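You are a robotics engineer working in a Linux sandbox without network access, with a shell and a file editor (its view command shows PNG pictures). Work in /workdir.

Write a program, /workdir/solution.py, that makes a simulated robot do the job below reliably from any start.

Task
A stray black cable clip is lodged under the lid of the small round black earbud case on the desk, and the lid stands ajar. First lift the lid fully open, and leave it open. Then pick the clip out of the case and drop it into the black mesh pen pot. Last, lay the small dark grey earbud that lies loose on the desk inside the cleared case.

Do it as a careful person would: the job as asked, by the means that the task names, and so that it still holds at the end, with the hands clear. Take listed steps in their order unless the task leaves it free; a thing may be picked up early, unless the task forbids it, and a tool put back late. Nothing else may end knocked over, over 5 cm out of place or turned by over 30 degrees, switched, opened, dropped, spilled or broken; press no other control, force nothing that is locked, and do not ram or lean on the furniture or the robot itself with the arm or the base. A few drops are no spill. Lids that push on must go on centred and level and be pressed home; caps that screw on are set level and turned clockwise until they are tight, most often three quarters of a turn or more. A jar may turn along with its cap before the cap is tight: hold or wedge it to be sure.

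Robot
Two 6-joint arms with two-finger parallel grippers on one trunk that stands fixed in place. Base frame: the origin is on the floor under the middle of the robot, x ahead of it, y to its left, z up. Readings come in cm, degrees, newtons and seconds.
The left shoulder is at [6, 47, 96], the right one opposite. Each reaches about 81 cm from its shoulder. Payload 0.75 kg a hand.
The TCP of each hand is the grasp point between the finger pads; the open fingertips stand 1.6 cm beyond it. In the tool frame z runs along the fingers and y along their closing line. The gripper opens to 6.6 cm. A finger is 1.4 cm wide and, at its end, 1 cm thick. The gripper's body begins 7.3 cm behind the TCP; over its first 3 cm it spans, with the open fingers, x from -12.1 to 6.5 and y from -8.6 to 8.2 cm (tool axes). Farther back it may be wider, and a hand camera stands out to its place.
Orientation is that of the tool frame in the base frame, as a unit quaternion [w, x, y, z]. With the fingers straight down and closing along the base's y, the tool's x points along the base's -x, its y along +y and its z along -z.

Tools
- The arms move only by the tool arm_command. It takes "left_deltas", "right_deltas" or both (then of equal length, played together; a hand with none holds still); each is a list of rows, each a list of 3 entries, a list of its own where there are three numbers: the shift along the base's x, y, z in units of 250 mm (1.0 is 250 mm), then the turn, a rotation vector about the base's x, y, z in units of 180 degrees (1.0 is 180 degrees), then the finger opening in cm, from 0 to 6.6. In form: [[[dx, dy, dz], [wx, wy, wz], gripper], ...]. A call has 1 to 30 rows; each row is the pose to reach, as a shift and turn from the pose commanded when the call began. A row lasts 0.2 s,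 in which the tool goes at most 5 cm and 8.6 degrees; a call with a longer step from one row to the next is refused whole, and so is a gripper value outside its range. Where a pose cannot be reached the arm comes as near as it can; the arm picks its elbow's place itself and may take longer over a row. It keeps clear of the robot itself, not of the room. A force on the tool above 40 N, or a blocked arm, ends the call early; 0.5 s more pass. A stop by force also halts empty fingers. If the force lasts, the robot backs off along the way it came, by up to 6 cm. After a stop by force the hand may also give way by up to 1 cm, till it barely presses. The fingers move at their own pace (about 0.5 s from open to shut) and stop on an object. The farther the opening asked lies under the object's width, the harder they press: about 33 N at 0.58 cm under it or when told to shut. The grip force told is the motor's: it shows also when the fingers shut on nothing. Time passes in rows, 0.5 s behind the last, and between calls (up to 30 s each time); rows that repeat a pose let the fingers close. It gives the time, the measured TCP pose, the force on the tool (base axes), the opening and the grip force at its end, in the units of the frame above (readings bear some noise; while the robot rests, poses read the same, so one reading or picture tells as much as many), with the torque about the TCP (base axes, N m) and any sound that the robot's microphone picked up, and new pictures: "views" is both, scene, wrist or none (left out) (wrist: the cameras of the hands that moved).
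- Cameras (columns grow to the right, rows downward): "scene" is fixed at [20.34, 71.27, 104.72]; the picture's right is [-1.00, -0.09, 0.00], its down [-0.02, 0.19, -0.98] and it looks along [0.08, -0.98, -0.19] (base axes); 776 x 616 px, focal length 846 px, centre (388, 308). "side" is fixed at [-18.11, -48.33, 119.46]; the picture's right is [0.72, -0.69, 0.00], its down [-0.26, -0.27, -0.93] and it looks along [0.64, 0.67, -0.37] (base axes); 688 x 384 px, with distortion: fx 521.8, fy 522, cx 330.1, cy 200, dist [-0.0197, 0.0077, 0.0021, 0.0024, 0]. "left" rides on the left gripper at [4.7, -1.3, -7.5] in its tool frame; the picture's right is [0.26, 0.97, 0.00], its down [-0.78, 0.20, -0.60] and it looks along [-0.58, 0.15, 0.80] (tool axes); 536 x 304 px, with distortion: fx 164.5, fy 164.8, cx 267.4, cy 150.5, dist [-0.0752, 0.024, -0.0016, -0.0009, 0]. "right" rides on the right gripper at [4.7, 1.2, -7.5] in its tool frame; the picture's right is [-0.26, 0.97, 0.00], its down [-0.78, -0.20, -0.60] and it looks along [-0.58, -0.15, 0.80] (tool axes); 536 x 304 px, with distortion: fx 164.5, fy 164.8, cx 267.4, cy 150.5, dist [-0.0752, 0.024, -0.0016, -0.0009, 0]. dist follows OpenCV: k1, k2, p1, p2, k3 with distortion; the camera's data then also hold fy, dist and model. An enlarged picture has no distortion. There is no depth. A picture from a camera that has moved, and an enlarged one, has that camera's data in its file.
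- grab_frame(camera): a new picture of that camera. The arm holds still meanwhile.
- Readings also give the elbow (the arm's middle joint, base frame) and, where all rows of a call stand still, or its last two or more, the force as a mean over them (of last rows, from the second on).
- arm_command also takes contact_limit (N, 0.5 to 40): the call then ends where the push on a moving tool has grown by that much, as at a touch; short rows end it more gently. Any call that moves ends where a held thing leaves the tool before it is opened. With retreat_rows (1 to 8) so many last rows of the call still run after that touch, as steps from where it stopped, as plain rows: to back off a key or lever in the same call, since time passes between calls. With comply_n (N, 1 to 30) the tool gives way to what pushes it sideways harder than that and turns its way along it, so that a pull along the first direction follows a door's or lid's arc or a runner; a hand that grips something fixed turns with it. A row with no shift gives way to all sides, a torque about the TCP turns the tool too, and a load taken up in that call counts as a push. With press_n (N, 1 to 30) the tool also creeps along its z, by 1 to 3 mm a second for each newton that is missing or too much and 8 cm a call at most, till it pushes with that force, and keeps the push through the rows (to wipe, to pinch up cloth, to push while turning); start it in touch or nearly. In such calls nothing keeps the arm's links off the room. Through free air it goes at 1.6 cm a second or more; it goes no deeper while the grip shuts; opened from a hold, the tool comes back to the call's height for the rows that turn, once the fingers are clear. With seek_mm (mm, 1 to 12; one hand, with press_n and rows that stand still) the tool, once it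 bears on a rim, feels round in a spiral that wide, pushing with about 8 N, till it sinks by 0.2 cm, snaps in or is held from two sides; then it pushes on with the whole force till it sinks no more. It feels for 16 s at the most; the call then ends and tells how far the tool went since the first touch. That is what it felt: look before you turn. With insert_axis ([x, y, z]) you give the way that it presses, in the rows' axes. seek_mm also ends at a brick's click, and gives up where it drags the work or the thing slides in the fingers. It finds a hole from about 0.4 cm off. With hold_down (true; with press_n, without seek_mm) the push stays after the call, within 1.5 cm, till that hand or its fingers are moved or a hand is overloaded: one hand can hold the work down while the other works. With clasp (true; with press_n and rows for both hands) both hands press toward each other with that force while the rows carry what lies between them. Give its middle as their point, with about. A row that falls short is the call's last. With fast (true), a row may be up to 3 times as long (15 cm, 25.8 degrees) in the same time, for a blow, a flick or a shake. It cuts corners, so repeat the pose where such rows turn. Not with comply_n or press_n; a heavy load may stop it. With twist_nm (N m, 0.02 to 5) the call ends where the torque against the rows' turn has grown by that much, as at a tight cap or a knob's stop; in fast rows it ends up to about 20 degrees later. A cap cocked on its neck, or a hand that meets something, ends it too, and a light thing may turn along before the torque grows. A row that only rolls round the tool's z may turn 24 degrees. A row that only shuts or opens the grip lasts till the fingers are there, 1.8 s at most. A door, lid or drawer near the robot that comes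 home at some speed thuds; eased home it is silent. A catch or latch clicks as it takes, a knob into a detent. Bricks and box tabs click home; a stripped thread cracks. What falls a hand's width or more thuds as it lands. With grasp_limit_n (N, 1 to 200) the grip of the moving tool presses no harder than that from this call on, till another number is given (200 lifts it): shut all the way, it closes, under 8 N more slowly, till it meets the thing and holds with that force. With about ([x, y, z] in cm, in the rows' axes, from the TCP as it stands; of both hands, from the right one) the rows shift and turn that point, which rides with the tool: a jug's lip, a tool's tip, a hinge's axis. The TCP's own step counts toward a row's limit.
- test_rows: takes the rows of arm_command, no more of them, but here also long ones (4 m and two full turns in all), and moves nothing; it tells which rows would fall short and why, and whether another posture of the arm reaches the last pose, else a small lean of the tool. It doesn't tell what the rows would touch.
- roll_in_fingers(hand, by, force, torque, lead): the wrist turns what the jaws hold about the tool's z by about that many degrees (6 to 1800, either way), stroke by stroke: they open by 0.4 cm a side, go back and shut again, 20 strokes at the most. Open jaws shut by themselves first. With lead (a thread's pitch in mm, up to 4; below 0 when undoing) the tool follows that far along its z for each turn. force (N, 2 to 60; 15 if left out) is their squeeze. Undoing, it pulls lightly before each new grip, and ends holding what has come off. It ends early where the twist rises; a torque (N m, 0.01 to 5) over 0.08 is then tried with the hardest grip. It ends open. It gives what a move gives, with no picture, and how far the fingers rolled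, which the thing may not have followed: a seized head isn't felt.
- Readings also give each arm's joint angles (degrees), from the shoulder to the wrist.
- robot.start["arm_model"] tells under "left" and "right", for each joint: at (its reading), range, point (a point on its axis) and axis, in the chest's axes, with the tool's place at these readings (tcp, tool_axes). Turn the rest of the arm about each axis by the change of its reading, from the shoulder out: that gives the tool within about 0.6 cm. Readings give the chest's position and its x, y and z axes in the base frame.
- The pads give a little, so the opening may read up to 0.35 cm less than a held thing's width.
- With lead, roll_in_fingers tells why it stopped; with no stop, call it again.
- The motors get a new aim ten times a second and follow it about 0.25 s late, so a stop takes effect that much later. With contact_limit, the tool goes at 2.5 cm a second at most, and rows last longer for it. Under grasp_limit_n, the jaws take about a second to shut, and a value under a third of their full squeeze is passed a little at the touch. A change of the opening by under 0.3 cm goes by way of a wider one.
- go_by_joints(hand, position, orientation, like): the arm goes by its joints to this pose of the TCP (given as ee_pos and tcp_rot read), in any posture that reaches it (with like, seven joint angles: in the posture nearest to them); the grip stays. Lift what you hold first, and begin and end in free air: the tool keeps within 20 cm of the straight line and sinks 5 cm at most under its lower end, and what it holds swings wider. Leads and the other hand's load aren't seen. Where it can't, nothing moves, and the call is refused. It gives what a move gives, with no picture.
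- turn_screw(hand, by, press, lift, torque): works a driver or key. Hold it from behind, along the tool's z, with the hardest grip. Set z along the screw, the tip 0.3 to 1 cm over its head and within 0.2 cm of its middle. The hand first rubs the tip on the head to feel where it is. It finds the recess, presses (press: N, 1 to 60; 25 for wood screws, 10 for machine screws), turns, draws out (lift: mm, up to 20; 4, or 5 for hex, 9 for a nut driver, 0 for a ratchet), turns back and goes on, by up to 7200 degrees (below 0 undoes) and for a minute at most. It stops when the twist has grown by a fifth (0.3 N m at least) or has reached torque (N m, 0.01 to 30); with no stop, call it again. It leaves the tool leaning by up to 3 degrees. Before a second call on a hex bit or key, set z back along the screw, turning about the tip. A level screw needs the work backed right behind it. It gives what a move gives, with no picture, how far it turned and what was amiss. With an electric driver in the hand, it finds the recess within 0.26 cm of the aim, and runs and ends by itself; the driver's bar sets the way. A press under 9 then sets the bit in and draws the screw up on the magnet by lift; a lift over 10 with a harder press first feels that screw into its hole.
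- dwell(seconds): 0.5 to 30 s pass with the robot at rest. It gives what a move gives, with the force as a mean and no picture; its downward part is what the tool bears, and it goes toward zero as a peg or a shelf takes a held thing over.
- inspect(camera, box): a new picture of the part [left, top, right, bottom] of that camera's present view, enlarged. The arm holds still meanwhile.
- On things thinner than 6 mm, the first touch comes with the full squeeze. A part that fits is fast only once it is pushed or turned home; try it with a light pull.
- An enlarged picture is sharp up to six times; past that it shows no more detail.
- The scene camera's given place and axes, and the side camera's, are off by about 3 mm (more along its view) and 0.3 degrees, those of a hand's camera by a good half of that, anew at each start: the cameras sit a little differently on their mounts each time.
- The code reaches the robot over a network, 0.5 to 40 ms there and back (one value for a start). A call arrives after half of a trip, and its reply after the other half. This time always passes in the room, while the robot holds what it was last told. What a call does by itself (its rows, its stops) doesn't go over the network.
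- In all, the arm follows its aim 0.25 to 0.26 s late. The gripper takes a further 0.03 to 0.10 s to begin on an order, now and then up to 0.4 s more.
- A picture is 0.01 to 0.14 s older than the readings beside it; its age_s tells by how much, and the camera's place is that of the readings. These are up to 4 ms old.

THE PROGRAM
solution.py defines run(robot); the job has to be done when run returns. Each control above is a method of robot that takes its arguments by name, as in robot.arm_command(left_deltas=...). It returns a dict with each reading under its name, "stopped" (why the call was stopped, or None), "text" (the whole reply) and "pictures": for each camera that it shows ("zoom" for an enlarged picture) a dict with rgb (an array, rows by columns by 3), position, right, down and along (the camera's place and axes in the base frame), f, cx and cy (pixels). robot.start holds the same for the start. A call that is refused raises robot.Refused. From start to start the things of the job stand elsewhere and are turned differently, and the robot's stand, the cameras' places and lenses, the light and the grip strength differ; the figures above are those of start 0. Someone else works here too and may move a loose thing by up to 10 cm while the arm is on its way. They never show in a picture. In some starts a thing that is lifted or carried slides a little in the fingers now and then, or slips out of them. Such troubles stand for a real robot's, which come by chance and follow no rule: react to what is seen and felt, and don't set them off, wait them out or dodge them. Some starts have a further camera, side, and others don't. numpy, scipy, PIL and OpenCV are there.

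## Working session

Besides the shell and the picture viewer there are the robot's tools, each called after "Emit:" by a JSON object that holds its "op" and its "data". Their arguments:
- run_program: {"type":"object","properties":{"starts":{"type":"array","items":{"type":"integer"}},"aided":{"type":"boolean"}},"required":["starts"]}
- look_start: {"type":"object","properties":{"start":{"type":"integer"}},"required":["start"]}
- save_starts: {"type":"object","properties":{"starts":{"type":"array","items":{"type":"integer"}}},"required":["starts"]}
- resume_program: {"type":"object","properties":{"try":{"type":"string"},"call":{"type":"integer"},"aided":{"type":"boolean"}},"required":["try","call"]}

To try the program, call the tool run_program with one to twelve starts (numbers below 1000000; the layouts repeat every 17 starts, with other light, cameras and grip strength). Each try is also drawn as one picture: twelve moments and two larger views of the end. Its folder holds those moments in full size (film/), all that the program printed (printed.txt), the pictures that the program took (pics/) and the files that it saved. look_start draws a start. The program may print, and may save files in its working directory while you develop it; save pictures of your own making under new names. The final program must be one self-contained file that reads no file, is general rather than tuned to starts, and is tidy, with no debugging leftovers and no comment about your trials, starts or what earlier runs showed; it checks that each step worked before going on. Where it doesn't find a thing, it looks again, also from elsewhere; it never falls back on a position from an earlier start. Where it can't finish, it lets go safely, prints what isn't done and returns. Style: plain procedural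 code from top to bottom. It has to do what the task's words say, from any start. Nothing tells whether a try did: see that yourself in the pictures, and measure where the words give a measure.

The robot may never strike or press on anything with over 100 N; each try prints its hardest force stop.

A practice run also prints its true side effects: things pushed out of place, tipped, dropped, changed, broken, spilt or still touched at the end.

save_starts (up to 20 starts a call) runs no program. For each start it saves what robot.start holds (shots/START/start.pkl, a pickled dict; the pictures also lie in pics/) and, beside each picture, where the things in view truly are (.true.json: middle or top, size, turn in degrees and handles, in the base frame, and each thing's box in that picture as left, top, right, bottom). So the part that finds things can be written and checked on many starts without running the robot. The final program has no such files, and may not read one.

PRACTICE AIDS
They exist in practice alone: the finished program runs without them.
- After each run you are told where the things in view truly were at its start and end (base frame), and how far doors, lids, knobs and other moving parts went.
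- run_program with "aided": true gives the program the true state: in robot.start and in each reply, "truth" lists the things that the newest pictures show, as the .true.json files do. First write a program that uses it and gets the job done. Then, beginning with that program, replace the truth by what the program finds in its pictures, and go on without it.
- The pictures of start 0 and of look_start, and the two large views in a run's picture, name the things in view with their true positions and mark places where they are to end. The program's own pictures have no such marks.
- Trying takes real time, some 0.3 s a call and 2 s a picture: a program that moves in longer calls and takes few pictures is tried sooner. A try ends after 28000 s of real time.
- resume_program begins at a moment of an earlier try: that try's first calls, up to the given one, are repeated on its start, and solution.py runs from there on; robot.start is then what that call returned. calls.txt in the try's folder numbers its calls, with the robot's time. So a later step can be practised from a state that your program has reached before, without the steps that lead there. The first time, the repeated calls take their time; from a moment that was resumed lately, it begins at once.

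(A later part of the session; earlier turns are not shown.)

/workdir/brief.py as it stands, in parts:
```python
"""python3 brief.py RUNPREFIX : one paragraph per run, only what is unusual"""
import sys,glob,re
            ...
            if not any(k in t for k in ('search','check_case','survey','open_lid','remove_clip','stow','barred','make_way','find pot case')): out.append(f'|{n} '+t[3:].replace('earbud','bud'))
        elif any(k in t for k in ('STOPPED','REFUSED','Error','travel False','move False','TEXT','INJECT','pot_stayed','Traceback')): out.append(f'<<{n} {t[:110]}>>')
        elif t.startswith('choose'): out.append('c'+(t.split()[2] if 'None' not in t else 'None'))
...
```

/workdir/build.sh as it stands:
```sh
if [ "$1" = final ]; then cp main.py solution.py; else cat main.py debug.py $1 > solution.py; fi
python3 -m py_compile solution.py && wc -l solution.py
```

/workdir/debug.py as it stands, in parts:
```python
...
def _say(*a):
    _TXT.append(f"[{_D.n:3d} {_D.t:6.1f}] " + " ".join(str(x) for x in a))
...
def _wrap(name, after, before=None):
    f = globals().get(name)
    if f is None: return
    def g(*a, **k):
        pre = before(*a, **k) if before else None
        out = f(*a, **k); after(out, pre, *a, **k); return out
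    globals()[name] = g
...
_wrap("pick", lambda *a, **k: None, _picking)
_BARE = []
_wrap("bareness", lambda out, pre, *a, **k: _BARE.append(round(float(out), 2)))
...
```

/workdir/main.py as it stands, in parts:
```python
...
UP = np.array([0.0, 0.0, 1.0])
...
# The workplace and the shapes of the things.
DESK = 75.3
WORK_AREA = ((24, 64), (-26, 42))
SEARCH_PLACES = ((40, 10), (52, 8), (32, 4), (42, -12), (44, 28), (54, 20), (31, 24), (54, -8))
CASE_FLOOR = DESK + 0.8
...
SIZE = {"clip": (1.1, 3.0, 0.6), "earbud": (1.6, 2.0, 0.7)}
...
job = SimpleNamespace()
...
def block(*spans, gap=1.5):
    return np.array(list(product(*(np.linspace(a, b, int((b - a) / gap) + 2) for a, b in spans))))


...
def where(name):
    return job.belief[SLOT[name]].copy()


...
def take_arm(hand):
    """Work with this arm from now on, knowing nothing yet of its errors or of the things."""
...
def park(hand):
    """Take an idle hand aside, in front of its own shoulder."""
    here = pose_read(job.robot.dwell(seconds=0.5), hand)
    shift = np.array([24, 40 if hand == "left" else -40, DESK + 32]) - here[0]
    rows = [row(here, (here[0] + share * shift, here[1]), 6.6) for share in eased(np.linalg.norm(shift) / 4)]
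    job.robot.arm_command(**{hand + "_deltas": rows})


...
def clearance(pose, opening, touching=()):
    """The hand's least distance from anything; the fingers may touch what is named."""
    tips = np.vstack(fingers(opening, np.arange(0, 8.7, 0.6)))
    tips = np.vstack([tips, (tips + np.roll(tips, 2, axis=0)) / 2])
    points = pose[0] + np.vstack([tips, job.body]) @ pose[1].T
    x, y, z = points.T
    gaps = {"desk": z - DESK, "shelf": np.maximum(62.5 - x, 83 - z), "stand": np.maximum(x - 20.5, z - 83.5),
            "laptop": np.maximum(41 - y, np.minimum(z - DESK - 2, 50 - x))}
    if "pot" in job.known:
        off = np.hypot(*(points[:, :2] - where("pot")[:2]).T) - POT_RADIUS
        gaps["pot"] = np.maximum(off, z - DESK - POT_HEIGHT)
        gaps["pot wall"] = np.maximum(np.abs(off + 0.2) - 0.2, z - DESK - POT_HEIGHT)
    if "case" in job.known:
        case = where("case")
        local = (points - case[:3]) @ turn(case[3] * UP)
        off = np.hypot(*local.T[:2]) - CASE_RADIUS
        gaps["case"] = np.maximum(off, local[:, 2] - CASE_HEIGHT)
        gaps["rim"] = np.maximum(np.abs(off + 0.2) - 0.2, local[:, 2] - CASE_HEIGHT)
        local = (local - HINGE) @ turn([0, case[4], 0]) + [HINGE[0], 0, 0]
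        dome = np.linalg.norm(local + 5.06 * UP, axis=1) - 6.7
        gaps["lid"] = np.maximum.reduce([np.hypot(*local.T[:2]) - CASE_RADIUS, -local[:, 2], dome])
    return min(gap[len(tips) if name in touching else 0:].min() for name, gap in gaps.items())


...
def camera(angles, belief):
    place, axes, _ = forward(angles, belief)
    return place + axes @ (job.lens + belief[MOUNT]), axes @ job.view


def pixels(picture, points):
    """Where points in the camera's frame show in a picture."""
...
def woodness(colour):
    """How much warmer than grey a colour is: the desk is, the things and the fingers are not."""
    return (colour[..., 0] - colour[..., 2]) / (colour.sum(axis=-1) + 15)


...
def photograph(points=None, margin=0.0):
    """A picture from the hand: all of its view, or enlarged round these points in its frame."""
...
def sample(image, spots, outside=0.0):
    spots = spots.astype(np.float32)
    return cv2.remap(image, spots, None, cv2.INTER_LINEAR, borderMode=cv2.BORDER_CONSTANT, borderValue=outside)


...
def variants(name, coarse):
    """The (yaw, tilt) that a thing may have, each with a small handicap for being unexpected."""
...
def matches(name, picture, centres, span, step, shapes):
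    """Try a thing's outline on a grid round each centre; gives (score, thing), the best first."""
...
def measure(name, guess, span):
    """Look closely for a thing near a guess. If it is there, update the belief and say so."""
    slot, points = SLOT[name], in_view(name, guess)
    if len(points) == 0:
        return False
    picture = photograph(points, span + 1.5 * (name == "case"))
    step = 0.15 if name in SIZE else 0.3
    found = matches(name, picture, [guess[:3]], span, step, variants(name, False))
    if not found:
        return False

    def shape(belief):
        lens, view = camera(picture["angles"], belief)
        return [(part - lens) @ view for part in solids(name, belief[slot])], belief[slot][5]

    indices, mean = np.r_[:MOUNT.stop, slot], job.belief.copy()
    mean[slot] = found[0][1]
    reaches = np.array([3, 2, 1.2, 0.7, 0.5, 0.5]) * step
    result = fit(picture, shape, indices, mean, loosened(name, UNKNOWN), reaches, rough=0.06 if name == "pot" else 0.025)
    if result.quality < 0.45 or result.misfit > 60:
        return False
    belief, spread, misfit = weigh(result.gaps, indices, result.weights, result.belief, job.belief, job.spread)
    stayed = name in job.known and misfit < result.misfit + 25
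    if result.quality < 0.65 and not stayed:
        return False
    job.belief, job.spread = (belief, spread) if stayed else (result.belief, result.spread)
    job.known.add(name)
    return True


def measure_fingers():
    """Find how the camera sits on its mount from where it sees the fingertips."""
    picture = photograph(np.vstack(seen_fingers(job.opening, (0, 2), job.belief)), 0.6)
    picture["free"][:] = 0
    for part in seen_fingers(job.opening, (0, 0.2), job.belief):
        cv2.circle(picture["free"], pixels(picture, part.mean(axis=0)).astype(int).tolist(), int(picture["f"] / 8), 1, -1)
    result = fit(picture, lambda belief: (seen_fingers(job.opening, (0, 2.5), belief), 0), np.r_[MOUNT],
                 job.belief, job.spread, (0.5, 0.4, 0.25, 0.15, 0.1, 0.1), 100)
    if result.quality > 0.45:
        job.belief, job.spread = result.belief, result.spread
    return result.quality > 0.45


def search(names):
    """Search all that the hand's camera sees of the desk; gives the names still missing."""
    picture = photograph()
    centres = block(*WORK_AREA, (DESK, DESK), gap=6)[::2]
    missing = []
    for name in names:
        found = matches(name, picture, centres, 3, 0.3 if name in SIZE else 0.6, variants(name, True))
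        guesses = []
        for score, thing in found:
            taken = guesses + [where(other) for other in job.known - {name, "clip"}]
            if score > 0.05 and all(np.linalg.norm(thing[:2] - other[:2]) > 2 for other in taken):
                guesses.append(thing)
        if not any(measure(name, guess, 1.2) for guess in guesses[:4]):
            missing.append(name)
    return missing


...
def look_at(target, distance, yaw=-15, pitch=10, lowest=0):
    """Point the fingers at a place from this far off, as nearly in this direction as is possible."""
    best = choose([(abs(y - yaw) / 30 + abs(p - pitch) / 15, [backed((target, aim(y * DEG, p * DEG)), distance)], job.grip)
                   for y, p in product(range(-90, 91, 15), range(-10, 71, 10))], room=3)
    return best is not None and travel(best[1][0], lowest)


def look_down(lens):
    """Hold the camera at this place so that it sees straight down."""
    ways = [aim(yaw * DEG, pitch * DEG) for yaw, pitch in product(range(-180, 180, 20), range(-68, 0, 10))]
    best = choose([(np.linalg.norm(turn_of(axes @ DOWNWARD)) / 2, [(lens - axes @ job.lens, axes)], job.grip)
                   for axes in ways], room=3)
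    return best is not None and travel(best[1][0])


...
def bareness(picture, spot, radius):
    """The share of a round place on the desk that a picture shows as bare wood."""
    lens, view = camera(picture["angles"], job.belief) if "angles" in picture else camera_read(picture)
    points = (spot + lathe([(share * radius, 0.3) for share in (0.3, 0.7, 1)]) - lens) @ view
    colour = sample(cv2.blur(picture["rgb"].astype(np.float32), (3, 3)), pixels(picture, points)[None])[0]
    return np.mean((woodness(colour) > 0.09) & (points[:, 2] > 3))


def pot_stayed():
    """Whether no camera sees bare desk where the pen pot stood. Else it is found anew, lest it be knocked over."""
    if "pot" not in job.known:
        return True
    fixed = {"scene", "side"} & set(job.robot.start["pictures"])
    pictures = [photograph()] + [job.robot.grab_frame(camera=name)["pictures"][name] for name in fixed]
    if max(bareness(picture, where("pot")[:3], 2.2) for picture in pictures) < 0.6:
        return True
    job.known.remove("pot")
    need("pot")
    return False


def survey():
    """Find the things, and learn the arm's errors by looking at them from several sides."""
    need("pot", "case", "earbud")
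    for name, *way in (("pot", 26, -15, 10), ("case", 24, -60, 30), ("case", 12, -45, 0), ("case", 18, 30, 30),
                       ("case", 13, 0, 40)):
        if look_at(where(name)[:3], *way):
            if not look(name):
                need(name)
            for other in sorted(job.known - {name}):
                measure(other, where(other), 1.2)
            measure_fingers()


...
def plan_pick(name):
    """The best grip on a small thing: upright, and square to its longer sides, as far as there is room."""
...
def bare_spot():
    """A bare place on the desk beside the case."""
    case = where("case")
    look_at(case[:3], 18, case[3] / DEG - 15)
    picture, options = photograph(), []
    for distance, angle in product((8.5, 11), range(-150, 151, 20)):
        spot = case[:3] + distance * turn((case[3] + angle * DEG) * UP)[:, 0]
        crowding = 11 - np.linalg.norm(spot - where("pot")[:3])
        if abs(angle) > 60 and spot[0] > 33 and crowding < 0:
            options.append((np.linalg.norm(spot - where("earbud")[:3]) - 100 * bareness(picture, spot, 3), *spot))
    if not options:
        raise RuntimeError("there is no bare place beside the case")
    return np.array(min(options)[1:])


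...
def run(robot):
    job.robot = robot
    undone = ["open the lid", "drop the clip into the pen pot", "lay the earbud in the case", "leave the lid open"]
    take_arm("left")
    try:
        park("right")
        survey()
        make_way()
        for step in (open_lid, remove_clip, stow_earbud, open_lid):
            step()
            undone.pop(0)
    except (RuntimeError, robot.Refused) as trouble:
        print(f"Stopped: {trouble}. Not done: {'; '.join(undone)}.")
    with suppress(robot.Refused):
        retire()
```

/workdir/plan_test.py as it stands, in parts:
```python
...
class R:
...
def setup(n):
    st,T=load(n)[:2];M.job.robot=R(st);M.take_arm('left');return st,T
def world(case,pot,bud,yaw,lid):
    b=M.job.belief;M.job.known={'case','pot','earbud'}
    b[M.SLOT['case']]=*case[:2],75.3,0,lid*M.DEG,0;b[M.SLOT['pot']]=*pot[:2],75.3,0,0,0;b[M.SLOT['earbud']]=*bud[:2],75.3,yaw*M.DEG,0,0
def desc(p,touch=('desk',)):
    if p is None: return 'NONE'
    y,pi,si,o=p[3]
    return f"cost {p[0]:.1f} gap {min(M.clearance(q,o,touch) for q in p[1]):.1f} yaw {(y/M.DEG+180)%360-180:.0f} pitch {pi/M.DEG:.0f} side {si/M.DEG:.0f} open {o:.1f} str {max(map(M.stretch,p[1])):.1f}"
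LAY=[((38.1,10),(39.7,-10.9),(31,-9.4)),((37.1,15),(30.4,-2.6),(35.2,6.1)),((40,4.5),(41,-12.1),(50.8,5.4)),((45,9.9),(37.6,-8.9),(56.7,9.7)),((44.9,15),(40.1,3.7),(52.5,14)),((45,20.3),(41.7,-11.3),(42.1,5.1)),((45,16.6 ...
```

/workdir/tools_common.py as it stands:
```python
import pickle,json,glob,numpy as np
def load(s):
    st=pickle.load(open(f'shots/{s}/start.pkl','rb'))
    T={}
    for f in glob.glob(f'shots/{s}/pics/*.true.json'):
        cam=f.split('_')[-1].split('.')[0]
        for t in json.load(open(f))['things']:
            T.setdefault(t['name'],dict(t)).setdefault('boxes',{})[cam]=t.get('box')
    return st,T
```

View /tmp/a.png

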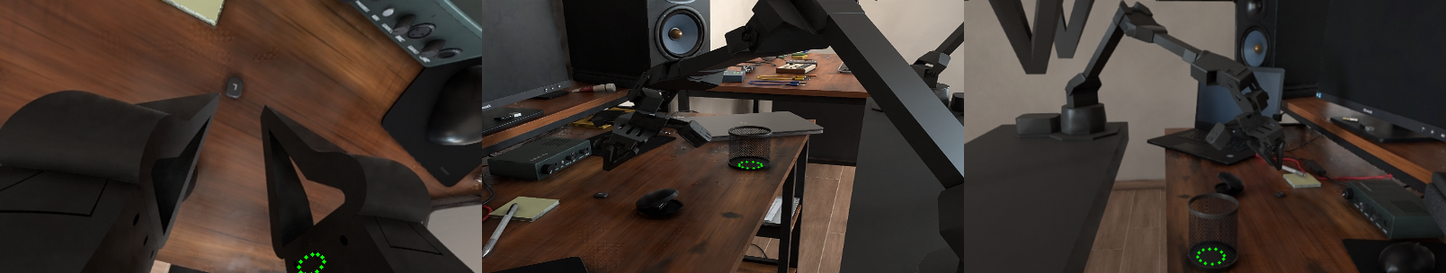

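```bash
cd /workdir; python3 - <<'E'
s=open('main.py').read()
def rep(a,b):
    global s
    assert s.count(a)==1,(s.count(a),a)
    s=s.replace(a,b)
rep('''DESK = 75.3
WORK_AREA = ((24, 64), (-26, 42))
''','''DESK, DESK_FRONT, SHELF_SETBACK = 75.3, (22, 34), 37.5
''')
rep('''"shelf": np.maximum(62.5 - x, 83 - z), "stand": np.maximum(x - 20.5, z - 83.5),
            "laptop": np.maximum(41 - y, np.minimum(z - DESK - 2, 50 - x))}''','''"shelf": np.maximum(job.front + SHELF_SETBACK - x, 83 - z),
            "stand": np.maximum(x - 20.5, z - 83.5), "laptop": np.maximum(41 - y, np.minimum(z - DESK - 2, 50 - x))}''')
rep("    centres = block(*WORK_AREA, (DESK, DESK), gap=6)[::2]\n","    centres = block((job.front + 2, job.front + SHELF_SETBACK - 2), (-26, 42), (DESK, DESK), gap=6)[::2]\n")
rep('''    if result.quality < 0.65 and not stayed:
        return False
''','''    if result.quality < (0.82 if name in SIZE else 0.45 if stayed else 0.65):
        return False
''')
rep("np.mean((woodness(colour) > 0.09) & (points[:, 2] > 3))","np.mean((woodness(colour) > 0.09) & (colour[:, 0] > 40) & (points[:, 2] > 3))")
rep("for picture in pictures) < 0.6:","for picture in pictures) < 0.75:")
rep('''def survey():
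''','''def measure_desk():
    """Find the desk's front edge, and with it how much room there is before the shelf."""
    if not look_at(np.array([26, 25, DESK]), 24, -15, 0):
        return
    picture = photograph()
    lens, view = camera(picture["angles"], job.belief)
    x, y = np.meshgrid(np.arange(*DESK_FRONT, 0.25), np.arange(14, 36))
    wood = woodness(sample(picture["colour"], pixels(picture, (np.dstack([x, y, 0 * x + DESK]) - lens) @ view), np.nan))
    rises = np.median(np.nan_to_num(wood[:, 4:] - wood[:, :-4]), axis=0)
    if rises.max() > 0.05:
        job.front = x[0, rises.argmax() + 2]


def survey():
''')
rep('''            measure_fingers()

''','''            measure_fingers()
    measure_desk()

''')
rep("and spot[0] > 33 and","and spot[0] > job.front + 6 and")
rep("    job.robot = robot\n","    job.robot, job.front = robot, 25\n")
open('main.py','w').write(s)
d=open('debug.py').read()
d=d.replace('''_BARE = []''','''_wrap("measure_desk", lambda *a: _say("desk front", job.front))
_BARE = []''')
open('debug.py','w').write(d)
p=open('plan_test.py').read().replace("M.job.robot=R(st);","M.job.robot=R(st);M.job.front=FRONT[n%17];")
open('plan_test.py','w').write(p+"FRONT=[30,25,25,30,25,30,30,30,30,25,25,30,30,25,25,25,25]\n")
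b=open('brief.py').read().replace("'INJECT',","'INJECT','desk front',")
open('brief.py','w').write(b)
E
cat > /tmp/x.py <<'E'
exec(open('plan_test.py').read())
for i in (2,3,4,6,7,14):
    setup(i);c,p,b=LAY[i];yaw={2:160,3:-93,4:-103,6:101,7:133,14:0}[i]
    for lid,dx in ((25,0),(100,1)):
        world(np.add(c,(dx,0)),p,b,yaw,lid);print(i,lid,desc(M.plan_pick('earbud')))
E
python3 < /tmp/x.py
cat > explore.py <<'E'

def _explore(robot):
    job.robot, job.front = robot, 25
    take_arm("left"); park("right"); survey()
    for from_above, (x, y) in product((False, True), SEARCH_PLACES):
        place = np.array([x, y, DESK])
        ok = look_down(place + 27 * UP) if from_above else look_at(place, 25, lowest=14)
        _say("PLACE", from_above, x, y, ok)
        if not ok: continue
        picture = photograph()
        centres = block((job.front + 2, job.front + SHELF_SETBACK - 2), (-26, 42), (DESK, DESK), gap=6)[::2]
        for name in ("earbud", "clip"):
            found = matches(name, picture, centres, 3, 0.3, variants(name, True))
            guesses = []
            for score, thing in found:
                taken = guesses + [where(o) for o in ("case", "pot", "earbud")]
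                if score > 0.05 and all(np.linalg.norm(thing[:2] - o[:2]) > 2 for o in taken): guesses.append(thing)
            for g in guesses[:3]:
                keep = job.belief.copy(), job.spread.copy(), set(job.known)
                measure(name, g, 1.2)
                job.belief, job.spread, job.known = keep
_run = _explore
E
cat main.py debug.py explore.py > solution.py
```

```text
2 25 cost 2.2 gap 1.3 yaw -20 pitch 24 side 0 open 3.4 str 53.4
2 100 cost 5.7 gap 0.8 yaw 85 pitch -40 side 0 open 3.2 str 54.0
3 25 cost 2.0 gap 1.7 yaw -3 pitch 24 side 0 open 3.0 str 56.0
3 100 cost 5.7 gap 1.0 yaw -93 pitch 40 side 0 open 3.4 str 56.8
4 25 cost 1.5 gap 2.1 yaw 167 pitch -8 side 0 open 3.0 str 54.3
4 100 NONE
6 25 cost 1.5 gap 3.0 yaw 11 pitch 24 side 0 open 3.0 str 55.0
6 100 cost 5.5 gap 1.0 yaw -4 pitch 16 side 7 open 3.2 str 57.2
7 25 cost 6.6 gap 1.5 yaw -92 pitch 40 side 0 open 3.5 str 55.1
7 100 cost 11.9 gap 0.3 yaw 58 pitch 0 side -7 open 3.2 str 59.0
14 25 cost 1.2 gap 2.3 yaw 0 pitch 0 side 0 open 3.4 str 46.7
14 100 NONE
```

Emit:
{"op": "run_program", "data": {"starts": [20,26], "aided": true}}

```text
start 20: the program ran to its end; ended at 221 s after 231 calls; force stops 0; side effects: none; picture: runs/016_start20/film.png
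truly, at the start (base frame, cm): earbud case lid middle [45.7, 9.9, 78.8], turned to 24.8 degrees (shut 0.0, open 100.0); cable clip middle [45.0, 9.9, 76.4], turned -90.0 degrees; pen pot middle [37.6, -8.9, 80.2], turned -74.0 degrees; left earbud middle [56.7, 9.7, 75.6], turned -93.0 degrees; earbud case well top [45.0, 9.9, 76.1], turned -100.0 degrees; earbud case middle [45.0, 9.9, 75.9], turned -90.0 degrees; laptop fn key middle [50.6, 34.4, 76.6], slid to -0.0 (shut 0.0, open 0.1); laptop second ctrl key middle [52.8, 31.9, 76.6], slid to -0.0 (shut 0.0, open 0.1); laptop second alt key middle [48.7, 36.5, 76.6], slid to -0.0 (shut 0.0, open 0.1); laptop slash key middle [51.4, 36.3, 76.6], slid to -0.0 (shut 0.0, open 0.1); laptop space key middle [44.0, 41.8, 76.6], slid to -0.0 (shut 0.0, open 0.1); laptop second shift key middle [53.7, 33.7, 76.6], slid to -0.0 (shut 0.0, open 0.1); laptop full stop key middle [50.1, 37.7, 76.6], slid to -0.0 (shut 0.0, open 0.1); laptop comma key middle [48.9, 39.1, 76.6], slid to -0.0 (shut 0.0, open 0.1); laptop letter m key middle [47.6, 40.5, 76.6], slid to -0.0 (shut 0.0, open 0.1); black laptop middle [45.2, 41.5, 75.9], turned -48.0 degrees
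truly, at the end (base frame, cm): earbud case lid middle [45.7, 9.9, 78.8], turned to 24.8 degrees (shut 0.0, open 100.0); cable clip middle [45.0, 9.9, 76.4], turned -90.0 degrees; pen pot middle [37.6, -8.9, 80.2], turned -74.0 degrees; left earbud middle [56.7, 9.7, 75.6], turned -93.0 degrees; earbud case well top [45.0, 9.9, 76.1], turned -100.0 degrees; usb adapter middle [73.7, -4.6, 91.8], turned -98.0 degrees; mic gain knob middle [69.5, -14.3, 78.0], turned to 0.0 degrees (shut 0.0, open 270.0); phantom power button middle [70.0, -12.3, 77.6], slid to -0.0 (shut 0.0, open 0.2); line gain knob middle [69.4, -18.8, 78.0], turned to 0.0 degrees (shut 0.0, open 270.0); volume knob middle [69.6, -7.3, 77.8], turned to 0.0 degrees (shut 0.0, open 270.0); jack adapter middle [73.8, 2.7, 91.9], turned -40.0 degrees; audio interface middle [75.2, -14.0, 77.7], turned -92.0 degrees; mouse click button middle [69.8, -28.0, 78.0], slid to -0.0 (shut 0.0, open 0.1); monitor middle [80.0, -1.7, 100.3], turned -88.0 degrees; monitor screen middle [77.8, -1.4, 108.2], turned to -0.0 degrees (shut 0.0, open 16.0); mouse middle [67.8, -30.3, 77.4], turned -66.0 degrees
truly, parts that move: earbud case lid turns from 0 (shut) to 100 (open) degrees: 24.8 at the start, 24.8 to 24.8 on the way, 24.8 at the end; laptop fn key slides from 0 (shut) to 1 (open) mm: -0 at the start, -0 to -0 on the way, -0 at the end; laptop second ctrl key slides from 0 (shut) to 1 (open) mm: -0 at the start, -0 to -0 on the way, -0 at the end; laptop second alt key slides from 0 (shut) to 1 (open) mm: -0 at the start, -0 to -0 on the way, -0 at the end; laptop slash key slides from 0 (shut) to 1 (open) mm: -0 at the start, -0 to -0 on the way, -0 at the end; laptop space key slides from 0 (shut) to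 1 (open) mm: -0 at the start, -0 to -0 on the way, -0 at the end; laptop second shift key slides from 0 (shut) to 1 (open) mm: -0 at the start, -0 to -0 on the way, -0 at the end; laptop full stop key slides from 0 (shut) to 1 (open) mm: -0 at the start, -0 to -0 on the way, -0 at the end

start 26: the program ran to its end; ended at 232 s after 225 calls; force stops 0; side effects: none; picture: runs/016_start26/film.png
truly, at the start (base frame, cm): earbud case lid middle [40.7, 22.9, 78.8], turned to 24.8 degrees (shut 0.0, open 100.0); cable clip middle [40.0, 22.9, 76.4], turned -90.0 degrees; pen pot middle [39.7, -7.2, 80.2], turned 77.0 degrees; left earbud middle [50.2, 6.2, 75.6], turned 162.0 degrees; earbud case well top [40.0, 22.9, 76.1], turned -100.0 degrees; earbud case middle [40.0, 22.9, 75.9], turned -90.0 degrees; bench side speaker power button middle [57.2, -22.1, 96.8], slid to -0.0 (shut 0.0, open 0.2); laptop second ctrl key middle [47.8, 51.9, 76.6], slid to -0.0 (shut 0.0, open 0.1); laptop fn key middle [45.6, 54.4, 76.6], slid to -0.0 (shut 0.0, open 0.1); laptop second shift key middle [48.7, 53.7, 76.6], slid to -0.0 (shut 0.0, open 0.1); laptop second alt key middle [43.7, 56.5, 76.6], slid to -0.0 (shut 0.0, open 0.1); clear pen middle [57.7, 34.8, 76.3], turned -68.0 degrees; red video plug middle [54.6, 47.2, 76.0], turned 42.0 degrees; laptop slash key middle [46.4, 56.3, 76.6], slid to -0.0 (shut 0.0, open 0.1); laptop enter key middle [50.4, 54.6, 76.6], slid to -0.0 (shut 0.0, open 0.1); laptop full stop key middle [45.1, 57.7, 76.6], slid to -0.0 (shut 0.0, open 0.1)
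truly, at the end (base frame, cm): earbud case lid middle [40.7, 22.9, 78.8], turned to 24.8 degrees (shut 0.0, open 100.0); cable clip middle [40.0, 22.9, 76.4], turned -90.0 degrees; pen pot middle [39.7, -7.2, 80.2], turned 77.0 degrees; left earbud middle [50.2, 6.2, 75.6], turned 162.0 degrees; earbud case well top [40.0, 22.9, 76.1], turned -100.0 degrees; earbud case middle [40.0, 22.9, 75.9], turned -90.0 degrees; bench side speaker level knob middle [51.1, -36.2, 97.0], turned to 135.0 degrees (shut 0.0, open 270.0); clear pen middle [57.7, 34.8, 76.3], turned -68.0 degrees; sticky note pad middle [59.6, 26.8, 75.7], turned -87.0 degrees; clear pen button middle [60.6, 27.6, 76.8], slid to -0.0 (shut 0.0, open 0.4); jack adapter middle [68.9, 22.7, 91.9], turned -40.0 degrees; laptop second ctrl key middle [47.8, 51.9, 76.6], slid to -0.0 (shut 0.0, open 0.1); red video plug middle [54.6, 47.2, 76.0], turned 42.0 degrees; usb adapter middle [68.7, 15.4, 91.8], turned -98.0 degrees; laptop fn key middle [45.6, 54.4, 76.6], slid to -0.0 (shut 0.0, open 0.1); laptop second shift key middle [48.7, 53.7, 76.6], slid to -0.0 (shut 0.0, open 0.1)
truly, parts that move: earbud case lid turns from 0 (shut) to 100 (open) degrees: 24.8 at the start, 24.8 to 24.8 on the way, 24.8 at the end; bench side speaker power button slides from 0 (shut) to 2 (open) mm: -0 at the start, -0 to -0 on the way, -0 at the end; laptop second ctrl key slides from 0 (shut) to 1 (open) mm: -0 at the start, -0 to -0 on the way, -0 at the end; laptop fn key slides from 0 (shut) to 1 (open) mm: -0 at the start, -0 to -0 on the way, -0 at the end; laptop second shift key slides from 0 (shut) to 1 (open) mm: -0 at the start, -0 to -0 on the way, -0 at the end; laptop second alt key slides from 0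 (shut) to 1 (open) mm: -0 at the start, -0 to -0 on the way, -0 at the end; laptop slash key slides from 0 (shut) to 1 (open) mm: -0 at the start, -0 to -0 on the way, -0 at the end; laptop enter key slides from 0 (shut) to 1 (open) mm: -0 at the start, -0 to -0 on the way, -0 at the end
```

```bash
cd /workdir; ls; ls runs | tail -20; cat build.sh; cat debug.py; wc -l main.py
```

```text
__pycache__
brief.py
build.sh
debug.py
dev.py
exp1.py
explore.py
fit.py
kin.py
lib0.py
main.py
main_v1.py
main_v2.py
mont.py
pics
plan_test.py
replay.py
runs
shots
show.py
solution.py
start0
summ.py
tools_common.py
014_start13
014_start15
014_start16
014_start2
014_start4
014_start6
014_start8
014_start9
015_start101
015_start102
015_start103
015_start104
015_start105
015_start106
015_start107
015_start108
015_start109
015_start110
016_start20
016_start26
if [ "$1" = final ]; then cp main.py solution.py; else cat main.py debug.py $1 > solution.py; fi
python3 -m py_compile solution.py && wc -l solution.py


# ================================================================ DEBUG HOOKS (dev builds only)
import pickle as _pickle, time as _time, traceback as _tb
_LOG, _TXT, _D = [], [], SimpleNamespace(truth={}, t=0, n=0, pic=None, fit=None, match=None)
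_NAMES = {"case": "earbud case", "pot": "pen pot", "earbud": "left earbud", "clip": "cable clip"}
np.set_printoptions(precision=2, suppress=True, linewidth=200)
def _say(*a):
    _TXT.append(f"[{_D.n:3d} {_D.t:6.1f}] " + " ".join(str(x) for x in a))
_FAULTS = {}  # pot place -> (thing, nth moving call while held, share of the rows)
_D.held, _D.count, _D.done = None, 0, False
def _inject(r, kw):
    rows = kw.get("left_deltas")
    if not _FAULTS or _D.done or not rows or not _D.held or not holding(): return None
    thing, nth, share = _FAULTS[min(_FAULTS, key=lambda k: np.linalg.norm(np.subtract(k, _D.first)))]
    if thing != _D.held: return None
    _D.count += 1
    if _D.count < nth: return None
    _D.done = True
    r.arm_command(left_deltas=rows[:max(1, int(share * len(rows)))])
    r.arm_command(left_deltas=[[[0, 0, 0], [0, 0, 0], 3.0]] * 3)
    rep = dict(r.arm_command(left_deltas=[[[0, 0, 0], [0, 0, 0], 0]] * 3, views="wrist"))
    _say("INJECTED slip of", thing, "at", rep["left_ee_pos"]); rep["stopped"] = "injected slip"
    return rep
class _Spy:
    def __init__(s, r):
        s.r, s.start, s.Refused = r, r.start, r.Refused
        s._truth(r.start)
    def _truth(s, rep):
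        for t in rep.get("truth", []) or []:
            old = _D.truth.get(t["name"])
            if old and t["name"] in _NAMES.values() and np.linalg.norm(np.subtract(old["centre"], t["centre"])) > 0.25:
                _say("   TRUTH moved", t["name"], old["centre"], "->", t["centre"], "yaw", old.get("yaw"), t.get("yaw"), "tilt", t.get("tilt"))
            _D.truth[t["name"]] = t
    def __getattr__(s, k):
        def call(**kw):
            try:
                rep = _inject(s.r, kw) if k == "arm_command" else None
                rep = rep or getattr(s.r, k)(**kw)
            except s.Refused as e:
                _say("REFUSED", k, e); raise
            _D.n += 1; _D.t = rep.get("time_s", _D.t); s._truth(rep)
            if rep.get("stopped"): _say("STOPPED", k, rep["stopped"])
            snd = [l for l in rep.get("text", "").splitlines() if "sound" in l.lower() or "short" in l.lower()]
            if snd: _say("TEXT", snd)
            _D.rep = rep if "left_ee_pos" in rep else getattr(_D, "rep", None)
            return rep
        return call
def _wrap(name, after, before=None):
    f = globals().get(name)
    if f is None: return
    def g(*a, **k):
        pre = before(*a, **k) if before else None
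        out = f(*a, **k); after(out, pre, *a, **k); return out
    globals()[name] = g
def _err(name):
    t = _D.truth.get(_NAMES[name])
    if not t: return ""
    e = f"err {where(name)[:2] - t['centre'][:2]}"
    if name == "case": e += f" yaw {t['yaw'] + 90} lid {_D.truth.get('earbud case lid', {}).get('now')}"
    if name in SIZE: e += f" yaw {t['yaw']}"
    return e
def _keep(kind, name, ok, extra=None):
    p = _D.pic
    if p is None: return
    _LOG.append(dict(kind=kind, name=name, ok=ok, n=_D.n, pic={k: v for k, v in p.items() if k not in ("colour", "free", "rgb")},
                     png=cv2.imencode(".png", p["rgb"])[1], opening=job.opening, belief=job.belief.copy(), spread=job.spread.copy(), truth=dict(_D.truth), known=set(job.known),
                     fitted=getattr(_D.fit, "belief", None), quality=getattr(_D.fit, "quality", None), extra=extra))
def _clear(*a, **k):
    _D.pic = _D.fit = _D.match = None; _D.mis = []
    return dict(belief=job.belief.copy(), spread=job.spread.copy(), known=set(job.known), args=a)
def _after_measure(out, pre, name, guess, *a, **k):
    if _D.pic is None: return _say("measure", name, "out of view")
    w = where(name); w[3:5] /= DEG
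    q = _D.fit
    _say("measure", name, "OK" if out else "no", f"score {_D.match[0][0] if _D.match else -1:.2f} q {getattr(q, 'quality', -1):.2f} misfit {getattr(q, 'misfit', -1):.0f}/{_D.mis[-1] if _D.mis else -1:.0f}",
         *((w, _err(name), "off", job.belief[OFFSETS] / DEG, "sh", job.belief[SHIFT]) if out else ("at", guess[:2])))
    _keep("measure", name, out, pre)
_wrap("photograph", lambda out, pre, *a, **k: setattr(_D, "pic", out))
_wrap("fit", lambda out, pre, *a, **k: setattr(_D, "fit", out))
_wrap("weigh", lambda out, pre, *a, **k: _D.mis.append(out[2]))
_wrap("matches", lambda out, pre, *a, **k: setattr(_D, "match", out))
_wrap("measure", _after_measure, _clear)
_wrap("measure_fingers", lambda out, pre: (_say("fingers", out, f"q {_D.fit.quality:.2f}", job.belief[MOUNT]), _keep("fingers", "fingers", out, pre)), _clear)
_wrap("spot_in", lambda out, pre, holder, name: (_say("spot", holder, name, out, f"{getattr(job, 'response', 0):.2f}", where(name)[:3], f"{where(name)[3] / DEG:.0f}", _err(name)), _keep("spot", name, out, pre)), _clear)
def _miss(goal):
    p = pose_now()
    return f"to {goal[0]} miss {p[0] - goal[0]} rot {np.linalg.norm(turn_of(p[1] @ goal[1].T)) / DEG:.1f} F {_D.rep[job.hand + '_ft_force']} open {job.opening} stretch {stretch(p):.1f}"
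_wrap("move", lambda out, pre, goal, *a, **k: _say("move", out, _miss(goal)))
_wrap("travel", lambda out, pre, goal, *a, **k: _say("travel", out, _miss(goal), "q", (job.angles / DEG).round()))
_wrap("set_grip", lambda out, pre, o, *a, **k: _say("grip", round(o, 2), "->", job.opening, _D.rep[job.hand + "_gripper_force"]))
_wrap("choose", lambda out, pre, options, touching=(), *a, **k: _say("choose", None if out is None else (f"cost {out[0]:.1f} gap {min(clearance(p, out[2], touching) for p in out[1]):.2f}", out[2:])) if touching or out is None else None)
for _n in ("search", "find", "survey", "push_lid", "check_case", "open_lid", "pick", "drop_in_pot", "lay", "remove_clip", "stow_earbud", "locate", "make_way", "barred", "bare_spot", "seen_in_pot"):
    _wrap(_n, (lambda n: lambda out, pre, *a, **k: _say("--", n, "->", out))(_n), (lambda n: lambda *a, **k: _say("==", n, *[x for x in a if not callable(x)]))(_n))
def _picking(name):
    _D.held = name
    if not hasattr(_D, "first"): _D.first = where("pot")[:2]
_wrap("pick", lambda *a, **k: None, _picking)
_wrap("measure_desk", lambda *a: _say("desk front", job.front))
_BARE = []
_wrap("bareness", lambda out, pre, *a, **k: _BARE.append(round(float(out), 2)))
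_wrap("pot_stayed", lambda out, pre: _say("pot_stayed", out, _BARE[:3]) if not out or max(_BARE + [0]) > 0.2 else None, lambda: _BARE.clear())
_SERVO = []
_wrap("command", lambda out, pre, rows, **k: _SERVO.append((pre, rows, job.angles, job.opening, out["stopped"], out[job.hand + "_ft_force"])), lambda *a, **k: (job.angles, job.slack))
_run = run
def run(robot):
    t0 = _time.time()
    try:
        _run(_Spy(robot))
    except Exception:
        _say(_tb.format_exc()); print(_tb.format_exc()[-600:])
    _say("real time", round(_time.time() - t0), "cpu", round(_time.process_time()))
    open("log.txt", "w").write("\n".join(_TXT) + "\n")
    _pickle.dump(dict(log=_LOG, servo=_SERVO, job={k: v for k, v in vars(job).items() if k != "robot"}), open("log.pkl", "wb"))
1069 main.py
```

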